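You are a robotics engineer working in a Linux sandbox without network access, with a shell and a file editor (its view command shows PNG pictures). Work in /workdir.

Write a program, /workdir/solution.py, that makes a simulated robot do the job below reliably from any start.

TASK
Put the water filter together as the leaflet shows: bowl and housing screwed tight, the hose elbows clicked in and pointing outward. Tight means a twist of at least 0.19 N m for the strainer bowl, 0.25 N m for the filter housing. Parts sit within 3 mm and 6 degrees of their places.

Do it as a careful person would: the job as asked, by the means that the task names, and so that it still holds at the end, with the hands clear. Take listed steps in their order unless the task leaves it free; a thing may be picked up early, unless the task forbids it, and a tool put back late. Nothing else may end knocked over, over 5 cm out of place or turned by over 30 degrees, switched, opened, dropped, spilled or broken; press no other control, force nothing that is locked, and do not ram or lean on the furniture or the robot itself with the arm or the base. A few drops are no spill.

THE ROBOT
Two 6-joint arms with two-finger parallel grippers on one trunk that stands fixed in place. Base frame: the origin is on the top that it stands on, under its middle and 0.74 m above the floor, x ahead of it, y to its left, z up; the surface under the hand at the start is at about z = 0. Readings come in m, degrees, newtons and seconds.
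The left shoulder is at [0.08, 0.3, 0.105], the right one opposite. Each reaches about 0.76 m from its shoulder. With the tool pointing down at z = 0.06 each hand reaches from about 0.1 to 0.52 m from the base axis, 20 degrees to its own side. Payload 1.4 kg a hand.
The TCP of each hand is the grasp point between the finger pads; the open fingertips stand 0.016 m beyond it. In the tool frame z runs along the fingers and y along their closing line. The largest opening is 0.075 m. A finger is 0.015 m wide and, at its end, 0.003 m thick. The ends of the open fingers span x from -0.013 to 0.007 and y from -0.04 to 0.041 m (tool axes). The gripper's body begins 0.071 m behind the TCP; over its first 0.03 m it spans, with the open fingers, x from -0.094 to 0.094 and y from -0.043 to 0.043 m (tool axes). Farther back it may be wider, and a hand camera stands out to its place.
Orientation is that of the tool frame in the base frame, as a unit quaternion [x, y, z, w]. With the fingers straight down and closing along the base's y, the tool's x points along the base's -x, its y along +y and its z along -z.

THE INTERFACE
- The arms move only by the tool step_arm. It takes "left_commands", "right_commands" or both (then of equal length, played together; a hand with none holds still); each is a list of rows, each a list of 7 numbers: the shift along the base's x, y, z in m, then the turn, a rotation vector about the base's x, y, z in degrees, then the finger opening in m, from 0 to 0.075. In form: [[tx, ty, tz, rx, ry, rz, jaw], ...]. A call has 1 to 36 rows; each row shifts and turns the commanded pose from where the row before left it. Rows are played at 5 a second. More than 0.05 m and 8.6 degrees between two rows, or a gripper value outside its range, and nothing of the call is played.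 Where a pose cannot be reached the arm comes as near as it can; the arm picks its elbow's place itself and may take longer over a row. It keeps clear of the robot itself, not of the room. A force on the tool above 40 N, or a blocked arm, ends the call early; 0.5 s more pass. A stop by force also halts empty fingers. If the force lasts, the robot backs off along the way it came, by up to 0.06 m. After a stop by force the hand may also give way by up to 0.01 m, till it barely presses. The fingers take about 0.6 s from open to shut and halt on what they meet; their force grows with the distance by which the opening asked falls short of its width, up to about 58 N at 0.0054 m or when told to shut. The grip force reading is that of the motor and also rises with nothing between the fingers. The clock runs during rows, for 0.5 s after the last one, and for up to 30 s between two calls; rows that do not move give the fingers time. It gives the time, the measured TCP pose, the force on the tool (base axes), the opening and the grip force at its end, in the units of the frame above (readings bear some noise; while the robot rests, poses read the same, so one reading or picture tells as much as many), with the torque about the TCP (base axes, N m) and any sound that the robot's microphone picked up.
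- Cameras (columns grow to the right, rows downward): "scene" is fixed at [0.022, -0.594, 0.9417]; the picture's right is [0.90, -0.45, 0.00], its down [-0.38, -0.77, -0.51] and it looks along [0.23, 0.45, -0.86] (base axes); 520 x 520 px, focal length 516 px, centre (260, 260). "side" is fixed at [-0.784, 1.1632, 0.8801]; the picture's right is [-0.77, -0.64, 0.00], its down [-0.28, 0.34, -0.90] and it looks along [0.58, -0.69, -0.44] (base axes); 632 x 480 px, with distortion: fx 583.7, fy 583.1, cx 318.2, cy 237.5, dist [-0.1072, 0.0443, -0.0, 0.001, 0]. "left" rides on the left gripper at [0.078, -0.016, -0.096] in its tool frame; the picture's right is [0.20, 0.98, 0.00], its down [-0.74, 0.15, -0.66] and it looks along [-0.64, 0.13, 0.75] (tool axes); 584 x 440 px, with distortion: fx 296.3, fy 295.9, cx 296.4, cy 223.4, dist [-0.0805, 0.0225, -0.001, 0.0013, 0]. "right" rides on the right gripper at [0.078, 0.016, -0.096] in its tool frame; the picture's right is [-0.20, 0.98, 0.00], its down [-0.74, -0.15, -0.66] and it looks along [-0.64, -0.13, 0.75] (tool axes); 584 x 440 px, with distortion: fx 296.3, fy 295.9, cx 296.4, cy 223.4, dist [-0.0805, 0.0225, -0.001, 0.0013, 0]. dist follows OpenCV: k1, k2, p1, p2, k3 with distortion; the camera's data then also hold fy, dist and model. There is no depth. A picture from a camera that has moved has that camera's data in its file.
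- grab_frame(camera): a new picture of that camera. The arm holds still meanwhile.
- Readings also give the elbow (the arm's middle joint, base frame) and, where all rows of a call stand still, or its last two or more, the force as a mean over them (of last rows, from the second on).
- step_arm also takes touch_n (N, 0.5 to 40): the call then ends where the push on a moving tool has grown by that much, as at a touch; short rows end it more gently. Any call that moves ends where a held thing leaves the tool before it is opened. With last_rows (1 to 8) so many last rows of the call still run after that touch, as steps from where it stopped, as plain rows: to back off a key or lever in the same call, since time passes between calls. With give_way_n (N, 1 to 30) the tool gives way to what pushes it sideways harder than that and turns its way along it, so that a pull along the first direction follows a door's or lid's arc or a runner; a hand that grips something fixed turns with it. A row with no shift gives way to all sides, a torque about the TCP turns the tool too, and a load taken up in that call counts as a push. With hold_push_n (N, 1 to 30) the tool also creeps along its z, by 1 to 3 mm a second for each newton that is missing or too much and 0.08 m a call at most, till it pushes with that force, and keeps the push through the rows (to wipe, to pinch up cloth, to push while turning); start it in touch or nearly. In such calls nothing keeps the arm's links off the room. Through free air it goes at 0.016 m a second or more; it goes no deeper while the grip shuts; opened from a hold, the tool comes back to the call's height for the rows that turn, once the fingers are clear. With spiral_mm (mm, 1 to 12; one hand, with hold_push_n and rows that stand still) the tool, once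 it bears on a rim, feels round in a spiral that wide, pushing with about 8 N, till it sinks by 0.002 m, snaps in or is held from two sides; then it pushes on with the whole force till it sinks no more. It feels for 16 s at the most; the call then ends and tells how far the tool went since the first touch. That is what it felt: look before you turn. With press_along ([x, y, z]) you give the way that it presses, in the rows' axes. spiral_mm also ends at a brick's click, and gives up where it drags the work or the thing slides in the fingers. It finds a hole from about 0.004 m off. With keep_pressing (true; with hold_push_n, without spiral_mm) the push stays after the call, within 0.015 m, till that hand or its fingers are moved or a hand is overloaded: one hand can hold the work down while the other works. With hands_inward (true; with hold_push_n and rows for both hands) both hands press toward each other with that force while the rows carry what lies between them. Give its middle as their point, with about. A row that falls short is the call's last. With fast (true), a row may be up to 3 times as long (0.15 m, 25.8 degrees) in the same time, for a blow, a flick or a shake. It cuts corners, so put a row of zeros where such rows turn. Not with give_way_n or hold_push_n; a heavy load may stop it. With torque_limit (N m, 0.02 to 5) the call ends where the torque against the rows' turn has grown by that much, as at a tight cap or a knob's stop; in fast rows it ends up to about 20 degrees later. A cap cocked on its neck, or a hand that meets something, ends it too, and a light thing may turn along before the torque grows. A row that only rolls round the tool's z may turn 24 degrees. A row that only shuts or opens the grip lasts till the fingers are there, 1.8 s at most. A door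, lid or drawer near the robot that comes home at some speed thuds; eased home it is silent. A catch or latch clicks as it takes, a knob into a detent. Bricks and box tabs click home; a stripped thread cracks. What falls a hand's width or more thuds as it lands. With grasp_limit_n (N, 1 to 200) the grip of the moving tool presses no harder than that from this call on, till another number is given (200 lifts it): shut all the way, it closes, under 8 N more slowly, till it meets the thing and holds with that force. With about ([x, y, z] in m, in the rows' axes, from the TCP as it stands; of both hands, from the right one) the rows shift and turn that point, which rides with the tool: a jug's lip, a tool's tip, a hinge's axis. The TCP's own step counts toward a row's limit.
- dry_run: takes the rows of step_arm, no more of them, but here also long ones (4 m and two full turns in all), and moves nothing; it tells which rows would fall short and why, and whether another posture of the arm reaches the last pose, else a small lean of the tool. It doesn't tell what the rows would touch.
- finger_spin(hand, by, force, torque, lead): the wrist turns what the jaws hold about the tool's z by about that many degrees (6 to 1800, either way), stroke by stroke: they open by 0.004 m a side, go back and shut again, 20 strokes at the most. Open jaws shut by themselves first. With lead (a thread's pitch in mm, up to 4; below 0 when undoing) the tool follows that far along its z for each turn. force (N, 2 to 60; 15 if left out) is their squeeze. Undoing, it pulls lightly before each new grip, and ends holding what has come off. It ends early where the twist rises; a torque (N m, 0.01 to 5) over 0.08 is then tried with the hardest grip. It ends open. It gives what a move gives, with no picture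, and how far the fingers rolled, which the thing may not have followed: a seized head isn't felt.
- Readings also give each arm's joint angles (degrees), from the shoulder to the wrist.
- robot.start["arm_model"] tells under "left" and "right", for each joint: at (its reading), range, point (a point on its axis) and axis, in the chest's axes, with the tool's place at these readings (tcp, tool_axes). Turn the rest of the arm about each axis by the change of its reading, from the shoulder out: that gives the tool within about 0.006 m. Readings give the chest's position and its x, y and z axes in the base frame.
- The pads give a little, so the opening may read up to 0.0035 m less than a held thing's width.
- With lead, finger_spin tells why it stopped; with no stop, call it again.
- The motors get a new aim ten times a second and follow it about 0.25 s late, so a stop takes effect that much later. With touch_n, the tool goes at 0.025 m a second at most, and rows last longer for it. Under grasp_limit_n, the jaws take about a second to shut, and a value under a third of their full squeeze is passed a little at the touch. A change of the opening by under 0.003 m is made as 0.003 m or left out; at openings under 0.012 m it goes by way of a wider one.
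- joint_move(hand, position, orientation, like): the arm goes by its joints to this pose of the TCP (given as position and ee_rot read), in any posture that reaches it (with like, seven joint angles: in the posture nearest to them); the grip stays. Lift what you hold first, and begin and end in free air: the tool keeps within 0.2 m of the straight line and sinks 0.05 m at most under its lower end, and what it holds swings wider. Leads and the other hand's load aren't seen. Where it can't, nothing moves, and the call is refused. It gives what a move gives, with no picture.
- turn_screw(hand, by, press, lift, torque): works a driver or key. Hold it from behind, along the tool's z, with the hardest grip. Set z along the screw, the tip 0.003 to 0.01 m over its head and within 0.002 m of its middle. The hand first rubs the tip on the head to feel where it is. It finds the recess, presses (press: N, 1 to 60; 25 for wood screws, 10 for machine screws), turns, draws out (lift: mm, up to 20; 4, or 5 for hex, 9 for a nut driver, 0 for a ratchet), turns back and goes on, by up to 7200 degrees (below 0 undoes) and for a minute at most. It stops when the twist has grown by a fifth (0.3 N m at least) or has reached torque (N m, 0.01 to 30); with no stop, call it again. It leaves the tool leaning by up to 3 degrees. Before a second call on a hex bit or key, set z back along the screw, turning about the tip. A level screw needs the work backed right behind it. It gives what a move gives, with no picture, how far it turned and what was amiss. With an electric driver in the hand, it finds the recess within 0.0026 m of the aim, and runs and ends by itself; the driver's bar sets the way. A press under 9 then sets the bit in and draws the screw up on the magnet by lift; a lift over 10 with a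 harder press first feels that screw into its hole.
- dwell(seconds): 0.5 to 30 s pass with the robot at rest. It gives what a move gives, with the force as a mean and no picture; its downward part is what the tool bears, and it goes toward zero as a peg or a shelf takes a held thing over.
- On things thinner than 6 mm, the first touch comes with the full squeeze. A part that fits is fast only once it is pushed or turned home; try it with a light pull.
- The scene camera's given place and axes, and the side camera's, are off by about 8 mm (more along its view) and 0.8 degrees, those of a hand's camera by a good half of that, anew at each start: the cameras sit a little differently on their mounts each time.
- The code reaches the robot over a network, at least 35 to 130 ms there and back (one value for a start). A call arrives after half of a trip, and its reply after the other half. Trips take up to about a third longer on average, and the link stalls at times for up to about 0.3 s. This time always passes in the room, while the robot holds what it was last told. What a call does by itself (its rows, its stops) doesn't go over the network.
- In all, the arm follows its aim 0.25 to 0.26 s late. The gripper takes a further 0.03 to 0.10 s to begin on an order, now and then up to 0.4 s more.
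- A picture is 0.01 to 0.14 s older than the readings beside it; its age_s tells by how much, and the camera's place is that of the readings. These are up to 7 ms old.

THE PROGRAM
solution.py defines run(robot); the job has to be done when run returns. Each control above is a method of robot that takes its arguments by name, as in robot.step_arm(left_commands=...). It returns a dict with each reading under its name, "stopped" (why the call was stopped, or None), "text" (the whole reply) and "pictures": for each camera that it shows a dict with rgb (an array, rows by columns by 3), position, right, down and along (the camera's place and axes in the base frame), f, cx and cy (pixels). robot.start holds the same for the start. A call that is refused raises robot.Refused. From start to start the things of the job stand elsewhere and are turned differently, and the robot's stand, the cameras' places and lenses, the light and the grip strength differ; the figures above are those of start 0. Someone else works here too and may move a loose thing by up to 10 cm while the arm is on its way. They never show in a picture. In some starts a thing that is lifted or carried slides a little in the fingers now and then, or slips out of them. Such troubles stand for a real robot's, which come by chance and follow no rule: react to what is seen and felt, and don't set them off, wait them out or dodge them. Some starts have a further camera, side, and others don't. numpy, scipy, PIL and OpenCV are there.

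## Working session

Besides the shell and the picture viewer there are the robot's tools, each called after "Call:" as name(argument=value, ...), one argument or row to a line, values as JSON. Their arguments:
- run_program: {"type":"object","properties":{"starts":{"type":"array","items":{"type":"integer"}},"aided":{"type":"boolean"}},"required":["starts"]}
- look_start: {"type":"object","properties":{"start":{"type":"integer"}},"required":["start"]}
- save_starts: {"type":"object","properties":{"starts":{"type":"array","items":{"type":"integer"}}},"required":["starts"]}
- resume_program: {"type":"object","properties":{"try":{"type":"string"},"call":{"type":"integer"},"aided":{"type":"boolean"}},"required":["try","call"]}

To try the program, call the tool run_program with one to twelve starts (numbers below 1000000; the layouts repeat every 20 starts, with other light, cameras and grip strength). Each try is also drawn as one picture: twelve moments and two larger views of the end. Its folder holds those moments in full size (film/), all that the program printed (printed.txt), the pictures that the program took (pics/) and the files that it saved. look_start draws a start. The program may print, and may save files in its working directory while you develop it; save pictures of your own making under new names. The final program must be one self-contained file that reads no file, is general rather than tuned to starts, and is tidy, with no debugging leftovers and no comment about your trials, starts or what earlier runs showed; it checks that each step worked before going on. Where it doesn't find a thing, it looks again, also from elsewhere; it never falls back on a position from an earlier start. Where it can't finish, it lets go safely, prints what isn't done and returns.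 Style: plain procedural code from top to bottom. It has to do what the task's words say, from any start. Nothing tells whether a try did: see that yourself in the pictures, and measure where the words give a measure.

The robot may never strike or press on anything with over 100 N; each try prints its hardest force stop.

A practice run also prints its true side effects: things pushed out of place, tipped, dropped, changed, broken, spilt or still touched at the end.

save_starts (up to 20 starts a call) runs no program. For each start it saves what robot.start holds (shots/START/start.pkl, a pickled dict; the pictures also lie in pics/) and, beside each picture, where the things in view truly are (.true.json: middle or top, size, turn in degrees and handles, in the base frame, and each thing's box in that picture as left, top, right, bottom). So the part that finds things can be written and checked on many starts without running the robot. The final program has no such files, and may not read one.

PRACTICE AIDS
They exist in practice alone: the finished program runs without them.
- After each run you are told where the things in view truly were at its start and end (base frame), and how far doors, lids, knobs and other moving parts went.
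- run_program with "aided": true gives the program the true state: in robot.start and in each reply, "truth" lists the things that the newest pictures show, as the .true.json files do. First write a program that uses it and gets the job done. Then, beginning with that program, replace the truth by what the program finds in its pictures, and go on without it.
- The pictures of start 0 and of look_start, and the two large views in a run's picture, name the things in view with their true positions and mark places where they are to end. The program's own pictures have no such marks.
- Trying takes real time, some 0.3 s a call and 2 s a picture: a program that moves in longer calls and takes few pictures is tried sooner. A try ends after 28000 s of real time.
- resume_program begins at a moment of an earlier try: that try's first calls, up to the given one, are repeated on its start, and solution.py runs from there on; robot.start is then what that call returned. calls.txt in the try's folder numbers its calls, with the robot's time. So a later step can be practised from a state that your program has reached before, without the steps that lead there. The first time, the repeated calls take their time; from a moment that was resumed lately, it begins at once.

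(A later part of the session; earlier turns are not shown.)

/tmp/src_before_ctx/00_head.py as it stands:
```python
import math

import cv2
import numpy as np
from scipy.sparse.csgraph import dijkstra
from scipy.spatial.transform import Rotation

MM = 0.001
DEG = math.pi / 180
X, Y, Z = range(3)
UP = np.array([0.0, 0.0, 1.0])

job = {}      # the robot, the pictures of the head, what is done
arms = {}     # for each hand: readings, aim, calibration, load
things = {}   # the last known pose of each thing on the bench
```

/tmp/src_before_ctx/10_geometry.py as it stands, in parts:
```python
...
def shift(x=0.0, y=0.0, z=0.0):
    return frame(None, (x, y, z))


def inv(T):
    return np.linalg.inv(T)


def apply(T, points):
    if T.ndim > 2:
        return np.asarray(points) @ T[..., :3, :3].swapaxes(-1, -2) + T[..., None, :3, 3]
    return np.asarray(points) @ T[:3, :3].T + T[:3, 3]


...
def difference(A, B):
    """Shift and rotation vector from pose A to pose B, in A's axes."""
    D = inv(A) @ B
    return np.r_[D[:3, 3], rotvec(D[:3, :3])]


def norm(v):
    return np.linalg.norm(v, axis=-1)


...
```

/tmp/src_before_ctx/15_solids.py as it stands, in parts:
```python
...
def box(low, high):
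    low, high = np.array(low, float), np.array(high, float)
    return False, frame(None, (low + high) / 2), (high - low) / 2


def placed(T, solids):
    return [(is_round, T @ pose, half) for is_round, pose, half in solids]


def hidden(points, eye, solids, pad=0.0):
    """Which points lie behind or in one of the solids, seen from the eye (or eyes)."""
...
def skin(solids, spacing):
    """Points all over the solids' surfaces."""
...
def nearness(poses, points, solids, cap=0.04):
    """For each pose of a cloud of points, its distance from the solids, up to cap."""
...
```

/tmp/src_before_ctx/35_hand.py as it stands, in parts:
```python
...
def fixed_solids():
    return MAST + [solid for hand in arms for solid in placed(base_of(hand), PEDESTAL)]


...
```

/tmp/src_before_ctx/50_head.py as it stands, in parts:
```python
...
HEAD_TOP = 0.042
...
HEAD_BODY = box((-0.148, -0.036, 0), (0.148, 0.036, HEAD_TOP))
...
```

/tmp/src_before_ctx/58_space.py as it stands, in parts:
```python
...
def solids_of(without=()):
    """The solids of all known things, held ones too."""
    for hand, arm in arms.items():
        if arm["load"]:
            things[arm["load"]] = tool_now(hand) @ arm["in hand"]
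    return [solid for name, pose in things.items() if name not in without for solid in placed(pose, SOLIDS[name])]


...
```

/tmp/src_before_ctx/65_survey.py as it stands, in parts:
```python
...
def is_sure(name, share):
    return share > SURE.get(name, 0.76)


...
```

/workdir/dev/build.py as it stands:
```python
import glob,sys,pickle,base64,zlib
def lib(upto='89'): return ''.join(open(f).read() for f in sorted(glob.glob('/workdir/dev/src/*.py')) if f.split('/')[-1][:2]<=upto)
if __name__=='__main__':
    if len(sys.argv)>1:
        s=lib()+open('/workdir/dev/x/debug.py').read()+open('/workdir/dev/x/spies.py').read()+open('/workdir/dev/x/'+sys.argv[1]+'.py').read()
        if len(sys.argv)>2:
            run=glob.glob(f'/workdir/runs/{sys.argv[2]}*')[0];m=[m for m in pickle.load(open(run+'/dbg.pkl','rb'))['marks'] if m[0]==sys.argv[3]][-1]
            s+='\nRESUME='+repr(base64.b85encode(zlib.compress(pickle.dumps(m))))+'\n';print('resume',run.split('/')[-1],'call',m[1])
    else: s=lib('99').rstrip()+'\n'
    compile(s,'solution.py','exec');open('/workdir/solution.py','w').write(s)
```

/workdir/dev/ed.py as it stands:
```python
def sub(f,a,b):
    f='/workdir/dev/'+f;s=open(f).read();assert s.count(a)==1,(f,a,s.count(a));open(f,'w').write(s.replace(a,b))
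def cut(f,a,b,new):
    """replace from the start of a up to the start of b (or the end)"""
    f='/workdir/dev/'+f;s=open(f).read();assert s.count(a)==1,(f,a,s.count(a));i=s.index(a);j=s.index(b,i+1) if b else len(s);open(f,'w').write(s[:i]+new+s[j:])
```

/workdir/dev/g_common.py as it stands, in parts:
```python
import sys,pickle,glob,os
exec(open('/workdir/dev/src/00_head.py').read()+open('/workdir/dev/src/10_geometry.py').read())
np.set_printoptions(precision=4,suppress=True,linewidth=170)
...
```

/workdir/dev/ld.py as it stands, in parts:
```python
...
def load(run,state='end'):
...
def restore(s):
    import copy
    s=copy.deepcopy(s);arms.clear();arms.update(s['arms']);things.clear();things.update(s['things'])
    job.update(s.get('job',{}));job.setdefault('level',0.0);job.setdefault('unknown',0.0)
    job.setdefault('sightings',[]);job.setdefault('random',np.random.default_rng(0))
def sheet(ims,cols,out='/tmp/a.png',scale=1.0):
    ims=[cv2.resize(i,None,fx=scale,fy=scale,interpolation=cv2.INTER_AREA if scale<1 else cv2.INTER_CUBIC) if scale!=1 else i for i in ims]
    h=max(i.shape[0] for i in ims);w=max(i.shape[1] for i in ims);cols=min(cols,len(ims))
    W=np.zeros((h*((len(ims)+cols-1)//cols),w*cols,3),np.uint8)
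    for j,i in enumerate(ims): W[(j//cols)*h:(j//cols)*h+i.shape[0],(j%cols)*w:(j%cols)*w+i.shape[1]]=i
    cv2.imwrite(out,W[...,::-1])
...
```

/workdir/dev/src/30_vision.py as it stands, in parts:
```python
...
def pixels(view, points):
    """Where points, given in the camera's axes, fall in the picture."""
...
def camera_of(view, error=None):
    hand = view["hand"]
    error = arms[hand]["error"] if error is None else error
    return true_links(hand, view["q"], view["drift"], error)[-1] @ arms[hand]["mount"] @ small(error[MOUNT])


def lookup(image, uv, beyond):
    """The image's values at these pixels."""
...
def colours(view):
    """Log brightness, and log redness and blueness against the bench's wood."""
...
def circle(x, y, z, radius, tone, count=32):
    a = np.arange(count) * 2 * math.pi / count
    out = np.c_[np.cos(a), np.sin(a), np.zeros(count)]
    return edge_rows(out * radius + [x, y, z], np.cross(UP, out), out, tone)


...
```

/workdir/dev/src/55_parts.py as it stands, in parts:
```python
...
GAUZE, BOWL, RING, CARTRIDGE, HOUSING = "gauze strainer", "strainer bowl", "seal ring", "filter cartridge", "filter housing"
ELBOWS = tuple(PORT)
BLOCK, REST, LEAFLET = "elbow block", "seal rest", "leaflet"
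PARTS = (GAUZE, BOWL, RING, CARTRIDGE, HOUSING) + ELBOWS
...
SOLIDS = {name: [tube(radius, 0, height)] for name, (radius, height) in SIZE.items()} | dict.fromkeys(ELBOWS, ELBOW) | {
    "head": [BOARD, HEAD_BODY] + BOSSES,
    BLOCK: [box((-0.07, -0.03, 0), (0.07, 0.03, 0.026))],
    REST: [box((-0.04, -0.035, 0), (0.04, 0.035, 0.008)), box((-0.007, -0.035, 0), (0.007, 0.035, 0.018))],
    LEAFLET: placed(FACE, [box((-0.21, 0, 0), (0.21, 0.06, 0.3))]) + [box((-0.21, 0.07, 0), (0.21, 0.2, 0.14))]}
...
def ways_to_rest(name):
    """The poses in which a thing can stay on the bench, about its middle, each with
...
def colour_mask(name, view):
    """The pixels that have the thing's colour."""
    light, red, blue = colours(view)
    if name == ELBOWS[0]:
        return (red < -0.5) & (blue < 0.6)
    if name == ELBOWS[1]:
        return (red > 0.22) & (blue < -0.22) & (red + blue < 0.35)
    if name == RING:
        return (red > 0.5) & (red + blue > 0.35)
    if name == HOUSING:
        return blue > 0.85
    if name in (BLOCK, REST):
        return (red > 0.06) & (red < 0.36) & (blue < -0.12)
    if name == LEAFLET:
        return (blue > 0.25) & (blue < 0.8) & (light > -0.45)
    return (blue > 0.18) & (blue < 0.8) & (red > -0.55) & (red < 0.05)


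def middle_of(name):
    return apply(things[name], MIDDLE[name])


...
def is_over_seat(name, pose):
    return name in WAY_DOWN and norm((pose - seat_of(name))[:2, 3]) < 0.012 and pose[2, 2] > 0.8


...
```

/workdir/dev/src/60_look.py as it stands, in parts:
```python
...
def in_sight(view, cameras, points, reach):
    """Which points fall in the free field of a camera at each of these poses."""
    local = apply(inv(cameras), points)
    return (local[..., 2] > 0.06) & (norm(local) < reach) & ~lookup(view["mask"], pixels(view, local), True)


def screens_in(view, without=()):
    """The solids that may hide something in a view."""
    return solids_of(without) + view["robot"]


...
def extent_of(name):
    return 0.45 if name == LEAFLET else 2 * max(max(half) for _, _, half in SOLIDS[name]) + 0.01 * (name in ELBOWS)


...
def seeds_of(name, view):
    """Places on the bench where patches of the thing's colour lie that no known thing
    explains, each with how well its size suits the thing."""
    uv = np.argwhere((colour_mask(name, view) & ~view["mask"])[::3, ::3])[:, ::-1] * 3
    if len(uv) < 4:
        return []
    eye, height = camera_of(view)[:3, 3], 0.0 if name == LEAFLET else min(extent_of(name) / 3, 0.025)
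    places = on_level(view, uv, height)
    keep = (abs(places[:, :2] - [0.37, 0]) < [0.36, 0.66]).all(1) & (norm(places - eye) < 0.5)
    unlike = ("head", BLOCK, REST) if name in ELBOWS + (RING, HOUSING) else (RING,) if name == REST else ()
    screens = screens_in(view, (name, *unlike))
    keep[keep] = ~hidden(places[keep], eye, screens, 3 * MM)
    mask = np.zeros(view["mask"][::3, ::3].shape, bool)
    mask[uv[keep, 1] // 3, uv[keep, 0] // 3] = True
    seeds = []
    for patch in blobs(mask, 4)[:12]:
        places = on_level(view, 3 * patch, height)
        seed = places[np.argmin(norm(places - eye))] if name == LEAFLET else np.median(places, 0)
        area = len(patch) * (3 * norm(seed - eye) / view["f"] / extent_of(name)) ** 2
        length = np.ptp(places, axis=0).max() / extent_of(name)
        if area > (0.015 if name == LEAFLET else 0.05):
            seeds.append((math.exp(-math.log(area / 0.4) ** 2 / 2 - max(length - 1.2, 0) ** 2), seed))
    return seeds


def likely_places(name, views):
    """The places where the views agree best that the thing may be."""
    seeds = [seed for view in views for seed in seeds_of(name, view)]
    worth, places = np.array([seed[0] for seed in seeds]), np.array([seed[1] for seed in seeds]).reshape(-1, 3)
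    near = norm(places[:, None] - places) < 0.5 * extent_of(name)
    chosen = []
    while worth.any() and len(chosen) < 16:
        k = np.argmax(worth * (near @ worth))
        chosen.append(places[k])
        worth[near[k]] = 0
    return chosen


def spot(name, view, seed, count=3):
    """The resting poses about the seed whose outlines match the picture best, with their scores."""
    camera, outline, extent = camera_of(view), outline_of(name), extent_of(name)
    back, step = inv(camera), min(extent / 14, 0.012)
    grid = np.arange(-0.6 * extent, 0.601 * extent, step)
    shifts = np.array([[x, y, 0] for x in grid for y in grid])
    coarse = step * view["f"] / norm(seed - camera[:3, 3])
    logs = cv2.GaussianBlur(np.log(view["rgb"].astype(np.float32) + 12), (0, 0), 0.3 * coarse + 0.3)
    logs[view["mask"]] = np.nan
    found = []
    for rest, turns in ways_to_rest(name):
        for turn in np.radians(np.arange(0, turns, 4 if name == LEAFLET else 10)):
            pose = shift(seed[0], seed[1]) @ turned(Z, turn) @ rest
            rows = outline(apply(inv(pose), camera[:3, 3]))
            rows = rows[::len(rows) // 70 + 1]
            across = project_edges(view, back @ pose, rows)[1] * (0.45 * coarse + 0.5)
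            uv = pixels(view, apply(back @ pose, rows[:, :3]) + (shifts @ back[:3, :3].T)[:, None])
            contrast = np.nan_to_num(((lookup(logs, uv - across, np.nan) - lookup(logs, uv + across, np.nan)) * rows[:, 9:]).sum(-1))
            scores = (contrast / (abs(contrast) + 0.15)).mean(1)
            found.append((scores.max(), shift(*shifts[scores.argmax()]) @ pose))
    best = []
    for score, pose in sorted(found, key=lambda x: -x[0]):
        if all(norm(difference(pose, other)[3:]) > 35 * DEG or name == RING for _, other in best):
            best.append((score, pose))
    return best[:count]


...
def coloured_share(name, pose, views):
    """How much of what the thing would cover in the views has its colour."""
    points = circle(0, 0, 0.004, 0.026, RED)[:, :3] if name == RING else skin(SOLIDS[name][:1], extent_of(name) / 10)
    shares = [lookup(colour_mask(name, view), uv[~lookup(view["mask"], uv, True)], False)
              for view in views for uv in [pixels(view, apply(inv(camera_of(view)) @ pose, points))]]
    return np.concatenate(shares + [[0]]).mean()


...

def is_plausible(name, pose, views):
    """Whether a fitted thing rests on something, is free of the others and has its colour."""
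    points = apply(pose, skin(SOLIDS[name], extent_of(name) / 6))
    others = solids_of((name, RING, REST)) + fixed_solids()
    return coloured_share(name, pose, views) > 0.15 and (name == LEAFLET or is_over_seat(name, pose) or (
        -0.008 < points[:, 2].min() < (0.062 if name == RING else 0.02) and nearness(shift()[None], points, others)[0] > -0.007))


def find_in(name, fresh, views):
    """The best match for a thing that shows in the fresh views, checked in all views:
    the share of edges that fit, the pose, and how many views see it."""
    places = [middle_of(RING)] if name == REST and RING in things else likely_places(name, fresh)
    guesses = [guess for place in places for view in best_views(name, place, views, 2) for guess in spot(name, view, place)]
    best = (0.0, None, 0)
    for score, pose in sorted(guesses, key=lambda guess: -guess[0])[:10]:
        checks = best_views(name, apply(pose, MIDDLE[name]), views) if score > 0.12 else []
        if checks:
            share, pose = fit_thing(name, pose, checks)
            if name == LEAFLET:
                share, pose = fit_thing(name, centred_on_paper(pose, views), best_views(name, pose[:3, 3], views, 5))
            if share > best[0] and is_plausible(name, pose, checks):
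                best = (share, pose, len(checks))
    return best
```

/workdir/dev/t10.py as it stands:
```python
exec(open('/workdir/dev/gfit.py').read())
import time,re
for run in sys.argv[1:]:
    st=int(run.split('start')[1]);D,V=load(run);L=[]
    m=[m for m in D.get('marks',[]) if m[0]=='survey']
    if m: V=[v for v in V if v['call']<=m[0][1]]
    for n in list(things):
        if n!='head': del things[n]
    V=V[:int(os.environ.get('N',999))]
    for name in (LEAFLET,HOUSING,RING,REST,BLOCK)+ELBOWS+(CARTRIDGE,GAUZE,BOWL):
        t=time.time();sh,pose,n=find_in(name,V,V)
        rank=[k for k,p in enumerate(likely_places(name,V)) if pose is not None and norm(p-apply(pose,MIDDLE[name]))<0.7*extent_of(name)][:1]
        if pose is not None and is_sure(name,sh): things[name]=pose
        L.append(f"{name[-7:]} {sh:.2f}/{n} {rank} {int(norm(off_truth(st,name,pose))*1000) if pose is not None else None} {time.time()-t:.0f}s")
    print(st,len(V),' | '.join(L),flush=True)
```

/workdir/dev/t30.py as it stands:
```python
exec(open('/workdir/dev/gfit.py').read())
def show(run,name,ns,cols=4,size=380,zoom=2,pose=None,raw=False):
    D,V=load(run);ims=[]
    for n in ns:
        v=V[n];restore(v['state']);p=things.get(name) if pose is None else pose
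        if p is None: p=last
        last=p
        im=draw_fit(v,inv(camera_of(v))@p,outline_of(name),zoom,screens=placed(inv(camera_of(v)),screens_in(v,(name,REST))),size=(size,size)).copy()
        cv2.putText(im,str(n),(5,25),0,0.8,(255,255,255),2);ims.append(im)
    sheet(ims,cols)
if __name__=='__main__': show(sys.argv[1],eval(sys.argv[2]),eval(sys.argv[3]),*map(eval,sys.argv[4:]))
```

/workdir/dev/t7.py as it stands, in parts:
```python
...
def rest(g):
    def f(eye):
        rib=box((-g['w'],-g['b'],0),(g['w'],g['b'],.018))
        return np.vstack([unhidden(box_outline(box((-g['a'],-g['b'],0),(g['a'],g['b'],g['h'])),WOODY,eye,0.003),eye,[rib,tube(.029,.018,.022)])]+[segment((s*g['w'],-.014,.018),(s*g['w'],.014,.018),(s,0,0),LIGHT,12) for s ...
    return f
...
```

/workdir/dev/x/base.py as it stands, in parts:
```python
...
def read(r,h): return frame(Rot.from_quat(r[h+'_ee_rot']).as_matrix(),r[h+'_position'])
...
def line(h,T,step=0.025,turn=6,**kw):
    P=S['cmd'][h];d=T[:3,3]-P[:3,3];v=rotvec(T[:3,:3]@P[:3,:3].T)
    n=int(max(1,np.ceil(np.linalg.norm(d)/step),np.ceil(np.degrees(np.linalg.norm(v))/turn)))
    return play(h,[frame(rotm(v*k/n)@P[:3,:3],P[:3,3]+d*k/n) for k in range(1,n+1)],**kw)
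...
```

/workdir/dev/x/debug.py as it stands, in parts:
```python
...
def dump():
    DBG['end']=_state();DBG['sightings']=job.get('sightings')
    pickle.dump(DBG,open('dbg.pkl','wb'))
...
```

View /tmp/a.png

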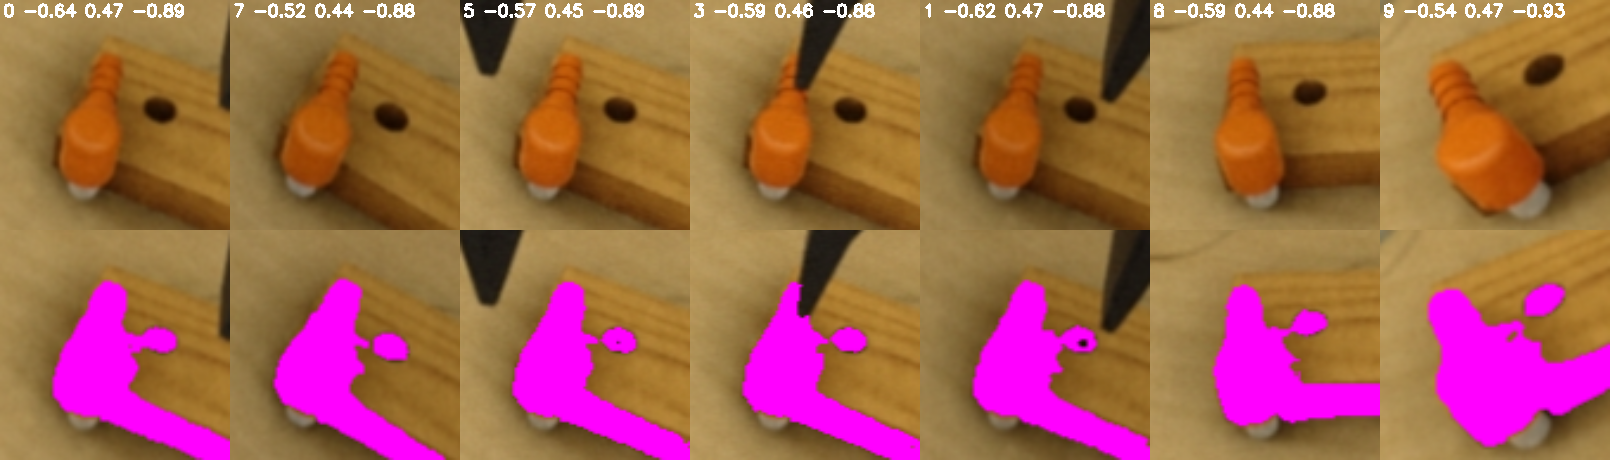

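```bash
cd /workdir/dev; cat > t36.py <<'E'
exec(open('/workdir/dev/gfit.py').read())
A=[];B=[]
for run in ('020_start4','009_start3','010_start1','010_start0','007_start8','007_start12','007_start2','020_start5'):
    D,V=load(run);m=[m for m in D.get('marks',[]) if m[0]=='survey']
    if m: V=[v for v in V if v['call']<=m[0][1]];restore(m[0][2])
    for name in (BLOCK,ELBOWS[1]):
        if name not in things:
            sh,p,n=find_in(name,V,V)
            if is_sure(name,sh): things[name]=p
    for v in V:
        C=camera_of(v);col=np.dstack(colours(v))
        for name,L in ((ELBOWS[1],A),(BLOCK,B),('head',B)):
            if name not in things or norm(middle_of(name)-C[:3,3])>0.36: continue
            if name==ELBOWS[1]: P=np.array([[0,0,z] for z in np.linspace(0.027,0.04,6)]+[[x,0,0.0364] for x in np.linspace(0.012,0.03,4)])
            elif name==BLOCK: P=skin([box((-0.066,-0.026,0.003),(0.066,0.026,0.022))],0.012)
            else: P=skin([box((-0.17,-0.058,0.003),(0.17,0.058,0.009))],0.03);P=P[(abs(P[:,1])>0.05)]
            P=apply(things[name],P);ok=in_sight(v,C,P,0.5)&~hidden(P,C[:3,3],screens_in(v,(name,))+([] if name!='head' else placed(things['head'],[HEAD_BODY])),0.008)
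            L+=list(lookup(col,pixels(v,apply(inv(C),P[ok])),0))
A,B=np.array(A),np.array(B);pickle.dump((A,B),open('/tmp/ab.pkl','wb'));print(len(A),len(B))
im=np.full((600,1200,3),255,np.uint8)
for L,c in ((B,(0,120,0)),(A,(255,0,0))):
    for l,r,b in L:
        cv2.circle(im,(int(450+l*180),int(500-r*600)),1,c,-1);cv2.circle(im,(int(1100+b*350),int(500-r*600)),1,c,-1)
for r in (0,0.22,0.4): cv2.line(im,(0,int(500-r*600)),(1200,int(500-r*600)),(0,0,0))
for x in (450,450-180,1100,1100-350): cv2.line(im,(x,0),(x,600),(0,0,0))
sheet([im],1)
E
python3 t36.py && echo ok
```

```text
276 10743
ok
```

View /tmp/a.png

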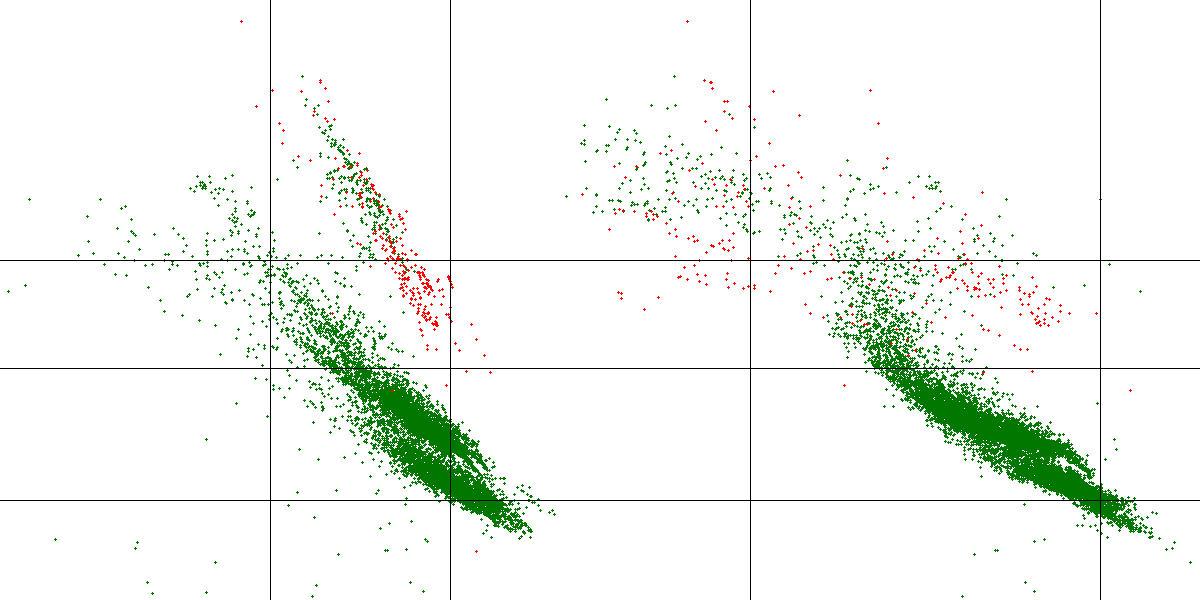

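```bash
cd /workdir/dev; python3 - <<'E'
from ed import *
sub('src/55_parts.py','return (red > 0.22) & (blue < -0.22) & (red + blue < 0.35)','return (red > 0.2) & (red + light / 3 > 0.22) & (blue < -0.1) & (red + blue < 0.35)')
sub('src/60_look.py','''    """Places on the bench where patches of the thing's colour lie that no known thing
    explains, each with how well its size suits the thing."""''','''    """The patches of the thing's colour that no known thing explains: for each, how well its
    size suits the thing, and its place if it is on the bench or at two greater heights."""''')
sub('src/60_look.py','''max(length - 1.2, 0) ** 2), seed))''','''max(length - 1.2, 0) ** 2),
                          [seed + (eye - seed) * up / (eye[2] - height) for up in (0, 0.025, 0.05)]))''')
cut('src/60_look.py','    worth, places = np.array([seed[0] for seed in seeds])','def spot(','''    worth, places = np.array([seed[0] for seed in seeds]), np.array([seed[1] for seed in seeds]).reshape(-1, 3, 3)
    near = np.exp(-(norm(places[:, None] - places) / extent_of(name) / 0.3) ** 2)
    chosen = []
    while worth.any() and len(chosen) < 16:
        votes = np.einsum("i,ijh,j->ih", worth, near, worth) * ([1, 0.8, 0.7] if name in PARTS else [1, 0, 0])
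        k, level = np.unravel_index(votes.argmax(), votes.shape)
        chosen.append(places[k, level])
        worth[near[k, :, level] > 0.06] = 0
    return chosen


def levels_at(name, place):
    """The heights on which a thing seen at this place may rest."""
    below = place * [1, 1, 0] + 0.005 * UP
    return [0.0] + [top for under, top in (("head", HEAD_TOP), (BLOCK, 0.026)) if name in PARTS and under in things and place[2] > top
                    and nearness(inv(things[under])[None], below[None], [HEAD_BODY] if under == "head" else SOLIDS[BLOCK])[0] < 0.01]


''')
sub('src/60_look.py','''    for rest, turns in ways_to_rest(name):
        for turn in''','''    for level, (rest, turns) in product(levels_at(name, seed), ways_to_rest(name)):
        for turn in''')
sub('src/60_look.py','pose = shift(seed[0], seed[1]) @ turned','pose = shift(seed[0], seed[1], level) @ turned')
sub('src/00_head.py','import math\n','import math\nfrom itertools import product\n')
cut('src/60_look.py','def is_plausible(','def find_in(','''def is_plausible(name, pose, views):
    """Whether a fitted thing rests on something, is free of the others and has its colour."""
    points = apply(pose, skin(SOLIDS[name], extent_of(name) / 6))
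    lowest, apart = points[:, 2].min(), nearness(shift()[None], points, solids_of((name, RING, REST)) + fixed_solids())[0]
    rests = lowest > -0.008 and apart > -0.007 and (lowest < (0.03 if name == RING else 0.012) or apart < 0.007)
    return coloured_share(name, pose, views) > 0.15 and (name == LEAFLET or is_over_seat(name, pose) or rests)


''')
sub('src/60_look.py','''        if all(norm(difference(pose, other)[3:]) > 35 * DEG or name == RING for _, other in best):''','''        if all(norm(difference(pose, other)[3:]) > 35 * DEG or abs(pose - other)[2, 3] > 0.015 for _, other in best):''')
E
(python3 t10.py 020_start4 009_start3 007_start8 007_start12 > /tmp/o1.txt 2>&1 &); python3 t10.py 020_start5 010_start1 010_start0 007_start2 > /tmp/o2.txt 2>&1; sleep 35; cat /tmp/o1.txt /tmp/o2.txt | cut -d'|' -f3,6-
```

```text
 al ring 0.91/3 [0] 2 1s | n elbow 0.94/3 [1] 9 2s | e elbow 0.92/3 [1] 11 2s | rtridge 0.95/3 [0] 4 6s | trainer 0.91/3 [0] 16 6s | er bowl 0.71/2 [10] 9 5s
 al ring 0.94/3 [0] 11 1s | n elbow 0.98/3 [1] 19 3s | e elbow 0.91/3 [1] 21 9s | rtridge 0.90/3 [1] 13 8s | trainer 0.98/3 [0] 17 8s | er bowl 0.73/3 [0] 20 7s
 al ring 0.98/3 [0] 8 0s | n elbow 0.96/3 [0] 5 2s | e elbow 0.93/3 [1] 8 3s | rtridge 0.88/3 [8] 10 4s | trainer 0.97/3 [0] 9 4s | er bowl 0.84/3 [1] 9 3s
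 al ring 0.96/3 [0] 6 1s | n elbow 0.95/3 [1] 4 3s | e elbow 0.94/3 [1] 11 2s | rtridge 0.88/3 [2] 3 4s | trainer 0.90/3 [0] 4 4s | er bowl 0.76/3 [0] 6 3s
 al ring 0.92/3 [0] 4 1s | n elbow 0.90/3 [1] 7 2s | e elbow 0.91/3 [1] 9 3s | rtridge 0.90/2 [6] 5 5s | trainer 0.91/3 [0] 6 5s | er bowl 0.78/3 [0] 13 5s
 al ring 0.95/3 [0] 7 0s | n elbow 0.91/3 [1] 6 3s | e elbow 0.94/3 [1] 9 3s | rtridge 0.95/3 [1] 11 5s | trainer 0.95/3 [0] 12 4s | er bowl 0.75/3 [1] 15 4s
 al ring 0.94/3 [0] 5 1s | n elbow 1.00/2 [1] 7 2s | e elbow 0.90/3 [0] 5 2s | rtridge 0.88/2 [5] 4 5s | trainer 0.87/3 [0] 6 5s | er bowl 0.79/3 [0] 9 4s
 al ring 0.96/3 [0] 8 0s | n elbow 0.98/3 [1] 12 2s | e elbow 0.78/3 [0] 17 2s | rtridge 0.89/3 [1] 9 3s | trainer 0.90/3 [0] 9 3s | er bowl 0.75/3 [0] 8 3s
```

```bash
cd /workdir/dev; python3 build.py full
```

```text
(no output)
```

Call:
run_program(
  starts=[4,5],
  aided=true,
)

```text
start 4: the program ran to its end; ended at 2380 s after 1063 calls; force stops 0; side effects: none; picture: runs/021_start4/film.png
truly, at the start (base frame, m): gauze strainer middle [0.509, 0.27, 0.02], turned 45.0 degrees; seal ring middle [0.167, -0.253, 0.02], turned 75.0 degrees; filter cartridge middle [0.169, -0.136, 0.04], turned -54.0 degrees; strainer bowl middle [0.198, 0.335, 0.024], turned -7.0 degrees; filter housing middle [0.442, -0.176, 0.029], turned -16.0 degrees; hose elbow middle [0.427, -0.036, 0.008], turned 111.0 degrees; hose elbow middle [0.155, 0.181, 0.008], turned 152.0 degrees; elbow block middle [0.375, 0.24, 0.013], turned -90.0 degrees; filter leaflet middle [0.619, -0.156, 0.133], turned -88.0 degrees; seal rest middle [0.167, -0.253, 0.009], turned -105.0 degrees
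truly, at the end (base frame, m): gauze strainer middle [0.3, -0.002, 0.074], turned -10.0 degrees; seal ring middle [0.3, -0.095, 0.044], turned -135.0 degrees; filter cartridge middle [0.3, -0.096, 0.098], turned -73.0 degrees; strainer bowl middle [0.3, -0.002, 0.071], turned 138.0 degrees; filter housing middle [0.3, -0.095, 0.095], turned -148.0 degrees; hose elbow middle [0.3, 0.088, 0.047], turned -91.0 degrees; hose elbow middle [0.286, -0.174, 0.048], turned 180.0 degrees; seal rest middle [0.167, -0.253, 0.009], turned -105.0 degrees; elbow block middle [0.375, 0.24, 0.013], turned -90.0 degrees; filter leaflet middle [0.619, -0.156, 0.133], turned -88.0 degrees
4
  find_on_head orange elbow [-0.  -0.2  0.9] [  0.1   0.  -89.8]
  plan_twist right -89.8..-89.8 lean -10.0
  close_on True gap 19.9 force 42.0
  find_on_head orange elbow [0.3 0.4 0.6] [  0.9   0.1 -90.2]
  plan_twist right -90.2..-90.2 lean -0.0
  close_on True gap 19.9 force 42.2
  find_on_head orange elbow [ 2.1 -0.   1.1] [  2.3  -3.4 -90.2]
  plan_twist right -90.2..-90.2 lean -0.0
  close_on True gap 19.9 force 42.7
  find_on_head orange elbow [-0.6 -0.2  0.6] [ -1.2  -0.1 -89.5]
  plan_twist right -89.5..-89.5 lean -10.0
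  close_on True gap 19.9 force 42.4
  find_in orange elbow 0.41/2
  find_in orange elbow 0.00/0
  find_in orange elbow 0.41/2
  find_in orange elbow 0.00/0
  find_in orange elbow 0.00/0
  find_in orange elbow 0.00/0
  find_in orange elbow 0.00/0
  find_in orange elbow 0.75/3
  search_for orange elbow [ 296.8 -179.5   53.3]
  find_in orange elbow 0.17/2
  find_in orange elbow 0.00/0
  find_in orange elbow 0.00/0
  find_in orange elbow 0.00/0
  find_in orange elbow 0.00/0
  find_in orange elbow 0.00/0
  find_in orange elbow 0.00/0
  find_in orange elbow 0.00/0
  find_in orange elbow 0.00/0
  find_in orange elbow 0.00/0
  find_in orange elbow 0.00/0
  find_in orange elbow 0.00/0
  find_in orange elbow 0.00/0
Traceback (most recent call last):
  File "solution.py", line 2191, in run
    try: body(robot)
         ~~~~^^^^^^^
  File "solution.py", line 2234, in body
    install(name);mark(name+' done');print('  t',clock(),'cpu',round(time.process_time()))
    ~~~~~~~^^^^^^
  File "solution.py", line 2139, in install
    if set_on(name) and finish(name):
       ~~~~~~^^^^^^
  File "solution.py", line 2221, in set_on
    r=_set_on(name);mark(name+(' on' if r else ' aside'));return r
  File "solution.py", line 2121, in set_on
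    hand, there = fetch(name, at_height(seat_of(name), lowest), top - lowest)
                  ~~~~~^^^^^^^^^^^^^^^^^^^^^^^^^^^^^^^^^^^^^^^^^^^^^^^^^^^^^^
  File "solution.py", line 1912, in fetch
    views = locate(name)
  File "solution.py", line 1719, in locate
    search_for(name)
    ~~~~~~~~~~^^^^^^
  File "solution.py", line 2185, in g
    n=len(DBG['calls']);r=f(*a,**k);s=show(r,len(DBG['calls'])-n,*a,**k)
                          ~^^^^^^^^
  File "solution.py", line 1656, in search_for
    require(found, f"the {name} was not found")
    ~~~~~~~^^^^^^^^^^^^^^^^^^^^^^^^^^^^^^^^^^^^
  File "solution.py", line 1399, in require
    raise Unfinished(trouble)
<run_path>.Unfinished: the orange elbow was not found

start 5: the program ran to its end; ended at 1736 s after 772 calls; force stops 0; side effects: none; picture: runs/021_start5/film.png
truly, at the start (base frame, m): gauze strainer middle [0.229, 0.186, 0.02], turned -102.0 degrees; seal ring middle [0.304, -0.326, 0.02], turned 114.0 degrees; filter cartridge middle [0.471, -0.364, 0.04], turned -89.0 degrees; strainer bowl middle [0.294, 0.171, 0.024], turned -90.0 degrees; filter housing middle [0.191, -0.456, 0.029], turned 116.0 degrees; hose elbow middle [0.154, 0.265, 0.008], turned -85.0 degrees; hose elbow middle [0.283, 0.354, 0.008], turned -101.0 degrees; elbow block middle [0.375, 0.24, 0.013], turned -90.0 degrees; seal rest middle [0.304, -0.326, 0.009], turned -66.0 degrees; filter leaflet middle [0.535, -0.066, 0.133], turned -95.0 degrees
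truly, at the end (base frame, m): gauze strainer middle [0.3, -0.002, 0.074], turned -124.0 degrees; seal ring middle [0.3, -0.095, 0.044], turned -168.0 degrees; filter cartridge middle [0.3, -0.095, 0.098], turned -34.0 degrees; strainer bowl middle [0.3, -0.002, 0.071], turned 140.0 degrees; filter housing middle [0.3, -0.095, 0.095], turned -93.0 degrees; hose elbow middle [0.3, 0.088, 0.047], turned -90.0 degrees; hose elbow middle [0.283, 0.354, 0.008], turned -101.0 degrees; elbow block middle [0.375, 0.24, 0.013], turned -90.0 degrees; seal rest middle [0.304, -0.326, 0.009], turned -66.0 degrees; filter leaflet middle [0.535, -0.066, 0.133], turned -95.0 degrees
p 47.5 force 24.3
   [ 614 stop: stopped in row 7 (left hand): the held thing left the tool; the commanded pose is now the   ]
  go FAILED after 1
  search_for green elbow [182.2 379.5   8.7]
  set_aside done
== mark green elbow aside call 621 view 89
  plan_for green elbow left merit 0.68 lean -58 w48
  close_on True gap 47.5 force 24.6
  measure_load True views [93, 92] vs nominal [-0.3  0.1  0.6] [-0.1  0.4  0.1]
  measure_load True views [95, 94] vs nominal [-0.5 -0.2  0.5] [-0.6  0.5  0.1]
  measure_load True views [97, 96] vs nominal [-0.4  0.1  0.4] [-0.3  0.3  0. ]
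  measure_load True views [99, 98] vs nominal [-0.4  0.   0.3] [-0.4  0.5  0. ]
   [ 697 stop: stopped in row 4 (left hand): the force on the tool changed by as much as was asked; the c  ]
  bring_down True at [ 0.  -0.2 10.6]
== mark green elbow on call 701 view 100
  find_on_head green elbow [0.3 0.8 0.9] [ -0.6  -1.2 143.5]
  plan_twist left 143.5..0.0 lean -20.0
  close_on True gap 19.9 force 49.8
  measure_load True views [102] vs nominal [13.5  6.8  4.8] [ 9.4 -6.5  1.8]
  push True 5
  find_on_head green elbow None
  find_in green elbow 0.00/0
  find_in green elbow 0.00/0
  find_in green elbow 0.00/0
  find_in green elbow 0.00/0
  find_in green elbow 0.51/3
Traceback (most recent call last):
  File "solution.py", line 2191, in run
    try: body(robot)
         ~~~~^^^^^^^
  File "solution.py", line 2234, in body
    install(name);mark(name+' done');print('  t',clock(),'cpu',round(time.process_time()))
    ~~~~~~~^^^^^^
  File "solution.py", line 2139, in install
    if set_on(name) and finish(name):
       ~~~~~~^^^^^^
  File "solution.py", line 2221, in set_on
    r=_set_on(name);mark(name+(' on' if r else ' aside'));return r
  File "solution.py", line 2121, in set_on
    hand, there = fetch(name, at_height(seat_of(name), lowest), top - lowest)
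                  ~~~~~^^^^^^^^^^^^^^^^^^^^^^^^^^^^^^^^^^^^^^^^^^^^^^^^^^^^^^
  File "solution.py", line 1912, in fetch
    views = locate(name)
  File "solution.py", line 1719, in locate
    search_for(name)
    ~~~~~~~~~~^^^^^^
  File "solution.py", line 2185, in g
    n=len(DBG['calls']);r=f(*a,**k);s=show(r,len(DBG['calls'])-n,*a,**k)
                          ~^^^^^^^^
  File "solution.py", line 1656, in search_for
    require(found, f"the {name} was not found")
    ~~~~~~~^^^^^^^^^^^^^^^^^^^^^^^^^^^^^^^^^^^^
  File "solution.py", line 1399, in require
    raise Unfinished(trouble)
<run_path>.Unfinished: the green elbow was not found
```

```bash
cd /workdir/runs; cat > /workdir/dev/log.sh <<'E'
#!/bin/bash
# compact view of a run's log
grep -v '^    \|^  File\|find_in .* 0.00/0\|^Traceback' /workdir/runs/$1*/printed.txt | sed 's/stop: stopped in row \([0-9]*\) (\([a-z]\)[a-z]* hand): the force on the tool changed.*/touch r\1]/; s/measure_load/ml/; s/ vs nominal//; s/ views//; s/strainer//g; s/filter //; s/  */ /g' | cut -c1-${2:-260}
E
chmod +x /workdir/dev/log.sh; /workdir/dev/log.sh 021_start4 | head -75; echo; /workdir/dev/log.sh 021_start5 | head -60
```

```text
 find_in bowl 0.28/3
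== mark survey call 101 view 41
 found 11 t 346.2
 plan_for gauze left merit 0.92 lean -12 w26
 close_on True gap 24.5 force 10.9
 ml True [45, 44] [ 0.7 -0.2 -0.2] [ 0.5 -0.3 0. ]
 ml True [47, 46] [ 0.6 0.5 -0.5] [ 0.7 -0.1 0. ]
 ml True [49, 48] [ 0.6 0.3 -0.5] [ 0.5 -0.2 0. ]
 bring_down True at [ 0.3 -0.6 -0.3]
== mark gauze on call 158 view 50
 find_on_head gauze [ 0.2 -0.8 0.1] [-1. 0.2 -0. ]
== mark gauze done call 164 view 52
 t 450.8 cpu 45
 find_open_end [(52, -0.0), (53, -0.0), (54, 0.4), (55, 1.4), (56, 1.7), (57, 3.0)]
 plan_for bowl left merit 0.58 lean -79 w48
 close_on True gap 47.3 force 31.3
 bring_down True at [-0.5 -0.1 8.6]
== mark bowl on call 207 view 59
 plan_strokes right 23 lean 16.0
 settle 2.0mm 8 calls
 twist 0.04; twist -0.03; twist -0.01; twist 0.06; twist 0.02; twist -0.01; twist 0.05; twist 0.01; twist 0.22; twist 0.39; [ 281 touch r8]
 feel_top -0.1
== mark bowl done call 282 view 59
 t 757.0 cpu 50
 plan_for seal ring right merit 0.92 lean -0 w5
 close_on True gap 5.4 force 11.3
 ml True [63, 62] [2.1 1.4 1.2] [-0.5 -0. 0. ]
 ml True [65, 64] [1.7 1.2 1.4] [-0.3 0.3 0. ]
 [ 328 touch r4]
 bring_down True at [-0.2 -0.1 17.3]
== mark seal ring on call 330 view 66
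 find_on_head seal ring [-0.2 0.1 -0.4] [-0.6 -1.1 -0. ]
== mark seal ring done call 335 view 68
 t 855.5 cpu 54
 plan_for cartridge right merit 0.90 lean -12 w38
 close_on True gap 36.4 force 15.2
 ml True [72, 71] [-0.9 0.3 -1.1] [ 0. -0.2 -0. ]
 ml True [74, 73] [-1. 0.5 -0.4] [ 0. -0.4 -0. ]
 ml True [76, 75] [-1. 0.3 -1.1] [ 0. -0.1 -0. ]
 [ 398 touch r5]
 bring_down True at [ 0.3 -0.3 -0.4]
== mark cartridge on call 400 view 77
 find_on_head cartridge [ 1. -0.3 -0.4] [-0.3 -0.1 -0. ]
== mark cartridge done call 406 view 79
 t 970.3 cpu 60
 find_open_end [(79, 0.0), (80, 0.0), (81, 3.0), (82, 3.0)]
 plan_for housing right merit 0.41 lean -101 w57 RELAY to [ 0.45 -0.18 0.03] z[-0. -1. 0.]
 close_on True gap 56.4 force 41.6
 settle 3.0mm 8 calls
 [ 439 touch r9]
 plan_for housing right merit 0.74 lean -48 w57
 close_on True gap 55.6 force 42.0
 ml True [88, 87] [-0.3 0.3 -0.1] [ 0.1 -0.1 0. ]
 ml True [90, 89] [-1. 1. -0.2] [0.4 0.3 0. ]
 ml True [92, 91] [-1.2 1.1 -0.2] [0.4 0.2 0. ]
 [ 494 touch r4]
 bring_down True at [0.3 1. 6.6]
== mark housing on call 496 view 93
 plan_strokes right 17 lean 16.0
 twist -0.01; twist 0.03; twist 0.02; twist -0.02; twist -0.08; twist 0.0; twist 0.03; twist 0.01; twist 0.07; twist -0.05; twist -0.03; twist 0.26; twist 0.43; [ 567 touch r8]
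 feel_top 0.5
== mark housing done call 568 view 93
 t 1345.6 cpu 70
 plan_for green elbow right merit 0.42 lean -90 w47 RELAY to [ 0.21 -0.11 0.01] z[-1. 0. 0.]
 settle 2.5mm 8 calls
 close_on True gap 46.2 force 24.9
 [ 593 touch r11]
 plan_for green elbow left merit 0.68 lean 50 w48
 close_on True gap 47.3 force 25.3
 ml True [100, 99] [ 0.2 -0.6 -1.6] [ 0.8 -0.4 0.1]
 [ 640 touch r4]
 bring_down True at [-0.6 -0.3 13. ]
== mark green elbow on call 644 view 101
 find_on_head green elbow None
 plan_for green elbow left merit 0.87 lean -12 w48

== mark survey call 82 view 32
 found 11 t 284.9
 plan_for gauze left merit 0.92 lean -12 w26
 close_on True gap 24.9 force 10.6
 ml True [36, 35] [1.8 1.3 0.9] [ 0.6 -0.5 0. ]
 ml True [38, 37] [1.9 0.6 1. ] [ 0.3 -0.5 0. ]
 [ 124 touch r5]
 bring_down True at [-0.5 1.2 1.3]
== mark gauze on call 126 view 39
 find_on_head gauze [-0.1 0.9 -0.4] [ 0.7 -0.1 0. ]
== mark gauze done call 131 view 41
 t 365.5 cpu 36
 find_open_end [(41, -0.0), (42, 0.0), (43, 0.0), (44, 2.0), (45, 1.8)]
 plan_for bowl left merit 0.56 lean -79 w48
 close_on True gap 46.8 force 29.9
 bring_down True at [0.1 0.7 9.5]
== mark bowl on call 200 view 47
 plan_strokes right 24 lean 16.0
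 twist 0.04; twist -0.01; twist 0.05; twist 0.01; twist -0.09; twist 0.01; twist -0.05; twist 0.33; twist 0.36; [ 252 touch r9]
 feel_top 0.1
== mark bowl done call 253 view 47
 t 657.1 cpu 43
 plan_for seal ring right merit 0.94 lean -0 w5
 close_on True gap 5.3 force 10.1
 go FAILED after 0
 go FAILED after 0
 go FAILED after 0
 ml True [51, 50] [1.2 0.4 0. ] [-0.5 -0.8 0. ]
 ml True [53, 52] [ 1.4 0.1 -0.1] [-0.5 -0.7 0. ]
 bring_down True at [-0.6 0.8 16.1]
== mark seal ring on call 302 view 54
 find_on_head seal ring [ 0.2 0.1 -0.7] [ 0.7 -0.4 0. ]
== mark seal ring done call 307 view 56
 t 779.5 cpu 109
 plan_for cartridge right merit 0.90 lean -12 w38
 close_on True gap 35.7 force 13.9
 ml True [60, 59] [-1.1 -0.7 1.1] [-0.1 -0.6 0. ]
 ml True [62, 61] [-0.9 -0.7 1.5] [-0.1 -0.7 0. ]
 bring_down True at [-0.3 0.9 0.4]
== mark cartridge on call 358 view 63
 find_on_head cartridge [-0.4 1. -0.5] [0.1 0. 0. ]
== mark cartridge done call 364 view 65
 t 878.4 cpu 113
 find_open_end [(65, -0.0), (66, 0.0), (67, 3.0), (68, 3.0)]
 plan_for housing right merit 0.46 lean 90 w57 RELAY to [ 0.21 -0.45 0.03] z[0. 1. 0.]
 close_on True gap 56.3 force 50.1
 [ 388 touch r9]
 plan_for housing right merit 0.73 lean 50 w57
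 close_on True gap 56.3 force 50.3
 ml True [74, 73] [-0.2 -0.7 -1.9] [-0. -0. 0.]
 settle 2.6mm 8 calls
 ml True [76, 75] [ 0.4 -2. -1.4] [-0.7 -0.6 -0. ]
 ml True [78, 77] [ 0.9 -1.7 -1.4] [-0.7 -0.7 -0. ]
 ml True [80, 79] [ 0.4 -1.8 -1.5] [-0.6 -0.5 0. ]
 [ 463 touch r5]
 bring_down True at [ 2.1 -2.3 7.8]
== mark housing on call 465 view 81
 plan_strokes right 18 lean 16.0
 twist 0.01; twist -0.03; twist 0.02; twist -0.04; twist -0.04; twist 0.03; twist 0.04; twist -0.05; twist -0.06; twist -0.05; twist 0.18; twist 0.21; twist 0.34; twist 0.43; [ 560 touch r8]
 feel_top -0.1
```

```bash
cd /workdir/runs; /workdir/dev/log.sh 021_start4 | sed -n '76,125p'; echo; /workdir/dev/log.sh 021_start5 | sed -n '61,68p'; cd ../dev; python3 t30.py 021_start4 "ELBOWS[0]" "range(99,111)" && cp /tmp/a.png /tmp/b.png && python3 t30.py 021_start5 "ELBOWS[0]" "range(98,110)" && echo ok
```

```text
 close_on True gap 47.4 force 20.9
 ml True [109, 108] [-0.5 -1.9 0.2] [-2.2 1.1 0.2]
 ml True [111, 110] [-1.1 -2.3 0.3] [-2.1 1.1 0.3]
 bring_down True at [ 0.2 0.5 11.9]
== mark green elbow on call 708 view 112
 find_on_head green elbow [-3.4 -1.9 0.1] [ 4.1 5.3 126.6]
 plan_twist left 126.6..0.0 lean -20.0
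 close_on True gap 19.9 force 42.9
 ml False [114] [ 0.3 0. -0.5] [ 0. -0.7 0. ]
 find_on_head green elbow [-0.4 -1.3 0.8] [-1.7 1.2 0.5]
 plan_twist left 0.5..0.0 lean -10.0
 close_on True gap 19.9 force 42.5
 ml True [117] [0.2 0.5 0.5] [ 0.2 1.4 -0.7]
 push True 4
 find_on_head green elbow [ 0. 0.3 -0.4] [ 0.5 -0.2 -0.6]
== mark green elbow done call 775 view 120
 t 1745.2 cpu 102
 plan_for orange elbow left merit 0.55 lean 90 w20 RELAY to [0.26 0.22 0.01] z[-0.9 -0.5 0. ]
 close_on True gap 20.1 force 21.2
 [ 795 touch r9]
 plan_for orange elbow right merit 0.71 lean 50 w48
 close_on True gap 47.3 force 25.7
 ml True [127, 126] [ 0. -0.5 0.3] [-0.1 -0.8 0.3]
 ml True [129, 128] [-0.1 -0.5 0.2] [ 0.1 -0.6 0.3]
 bring_down True at [ 0.1 -0.3 10.5]
== mark orange elbow on call 858 view 130
 find_on_head orange elbow [-0.2 -0.3 0.7] [ -0.7 -0.7 -95.9]
 plan_twist right -95.9..-89.9 lean 10.0
 close_on True gap 19.9 force 42.4
 find_on_head orange elbow [-0. -0.2 0.9] [ 0.1 0. -89.8]
 plan_twist right -89.8..-89.8 lean -10.0
 close_on True gap 19.9 force 42.0
 find_on_head orange elbow [0.3 0.4 0.6] [ 0.9 0.1 -90.2]
 plan_twist right -90.2..-90.2 lean -0.0
 close_on True gap 19.9 force 42.2
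 find_on_head orange elbow [ 2.1 -0. 1.1] [ 2.3 -3.4 -90.2]
 plan_twist right -90.2..-90.2 lean -0.0
 close_on True gap 19.9 force 42.7
 find_on_head orange elbow [-0.6 -0.2 0.6] [ -1.2 -0.1 -89.5]
 plan_twist right -89.5..-89.5 lean -10.0
 close_on True gap 19.9 force 42.4
 find_in orange elbow 0.41/2
 find_in orange elbow 0.41/2
 find_in orange elbow 0.75/3
 search_for orange elbow [ 296.8 -179.5 53.3]
 find_in orange elbow 0.17/2
<run_path>.Unfinished: the orange elbow was not found

== mark housing done call 561 view 81
 t 1299.0 cpu 124
 plan_for green elbow left merit 0.34 lean 120 w20 RELAY to [0.17 0.29 0.01] z[0. 1. 0.]
 close_on True gap 20.3 force 25.1
 [ 589 touch r9]
 plan_for green elbow left merit 0.68 lean -58 w48
 close_on True gap 47.5 force 24.3
 [ 614 stop: stopped in row 7 (left hand): the held thing left the tool; the commanded pose is now the ]
ok
```

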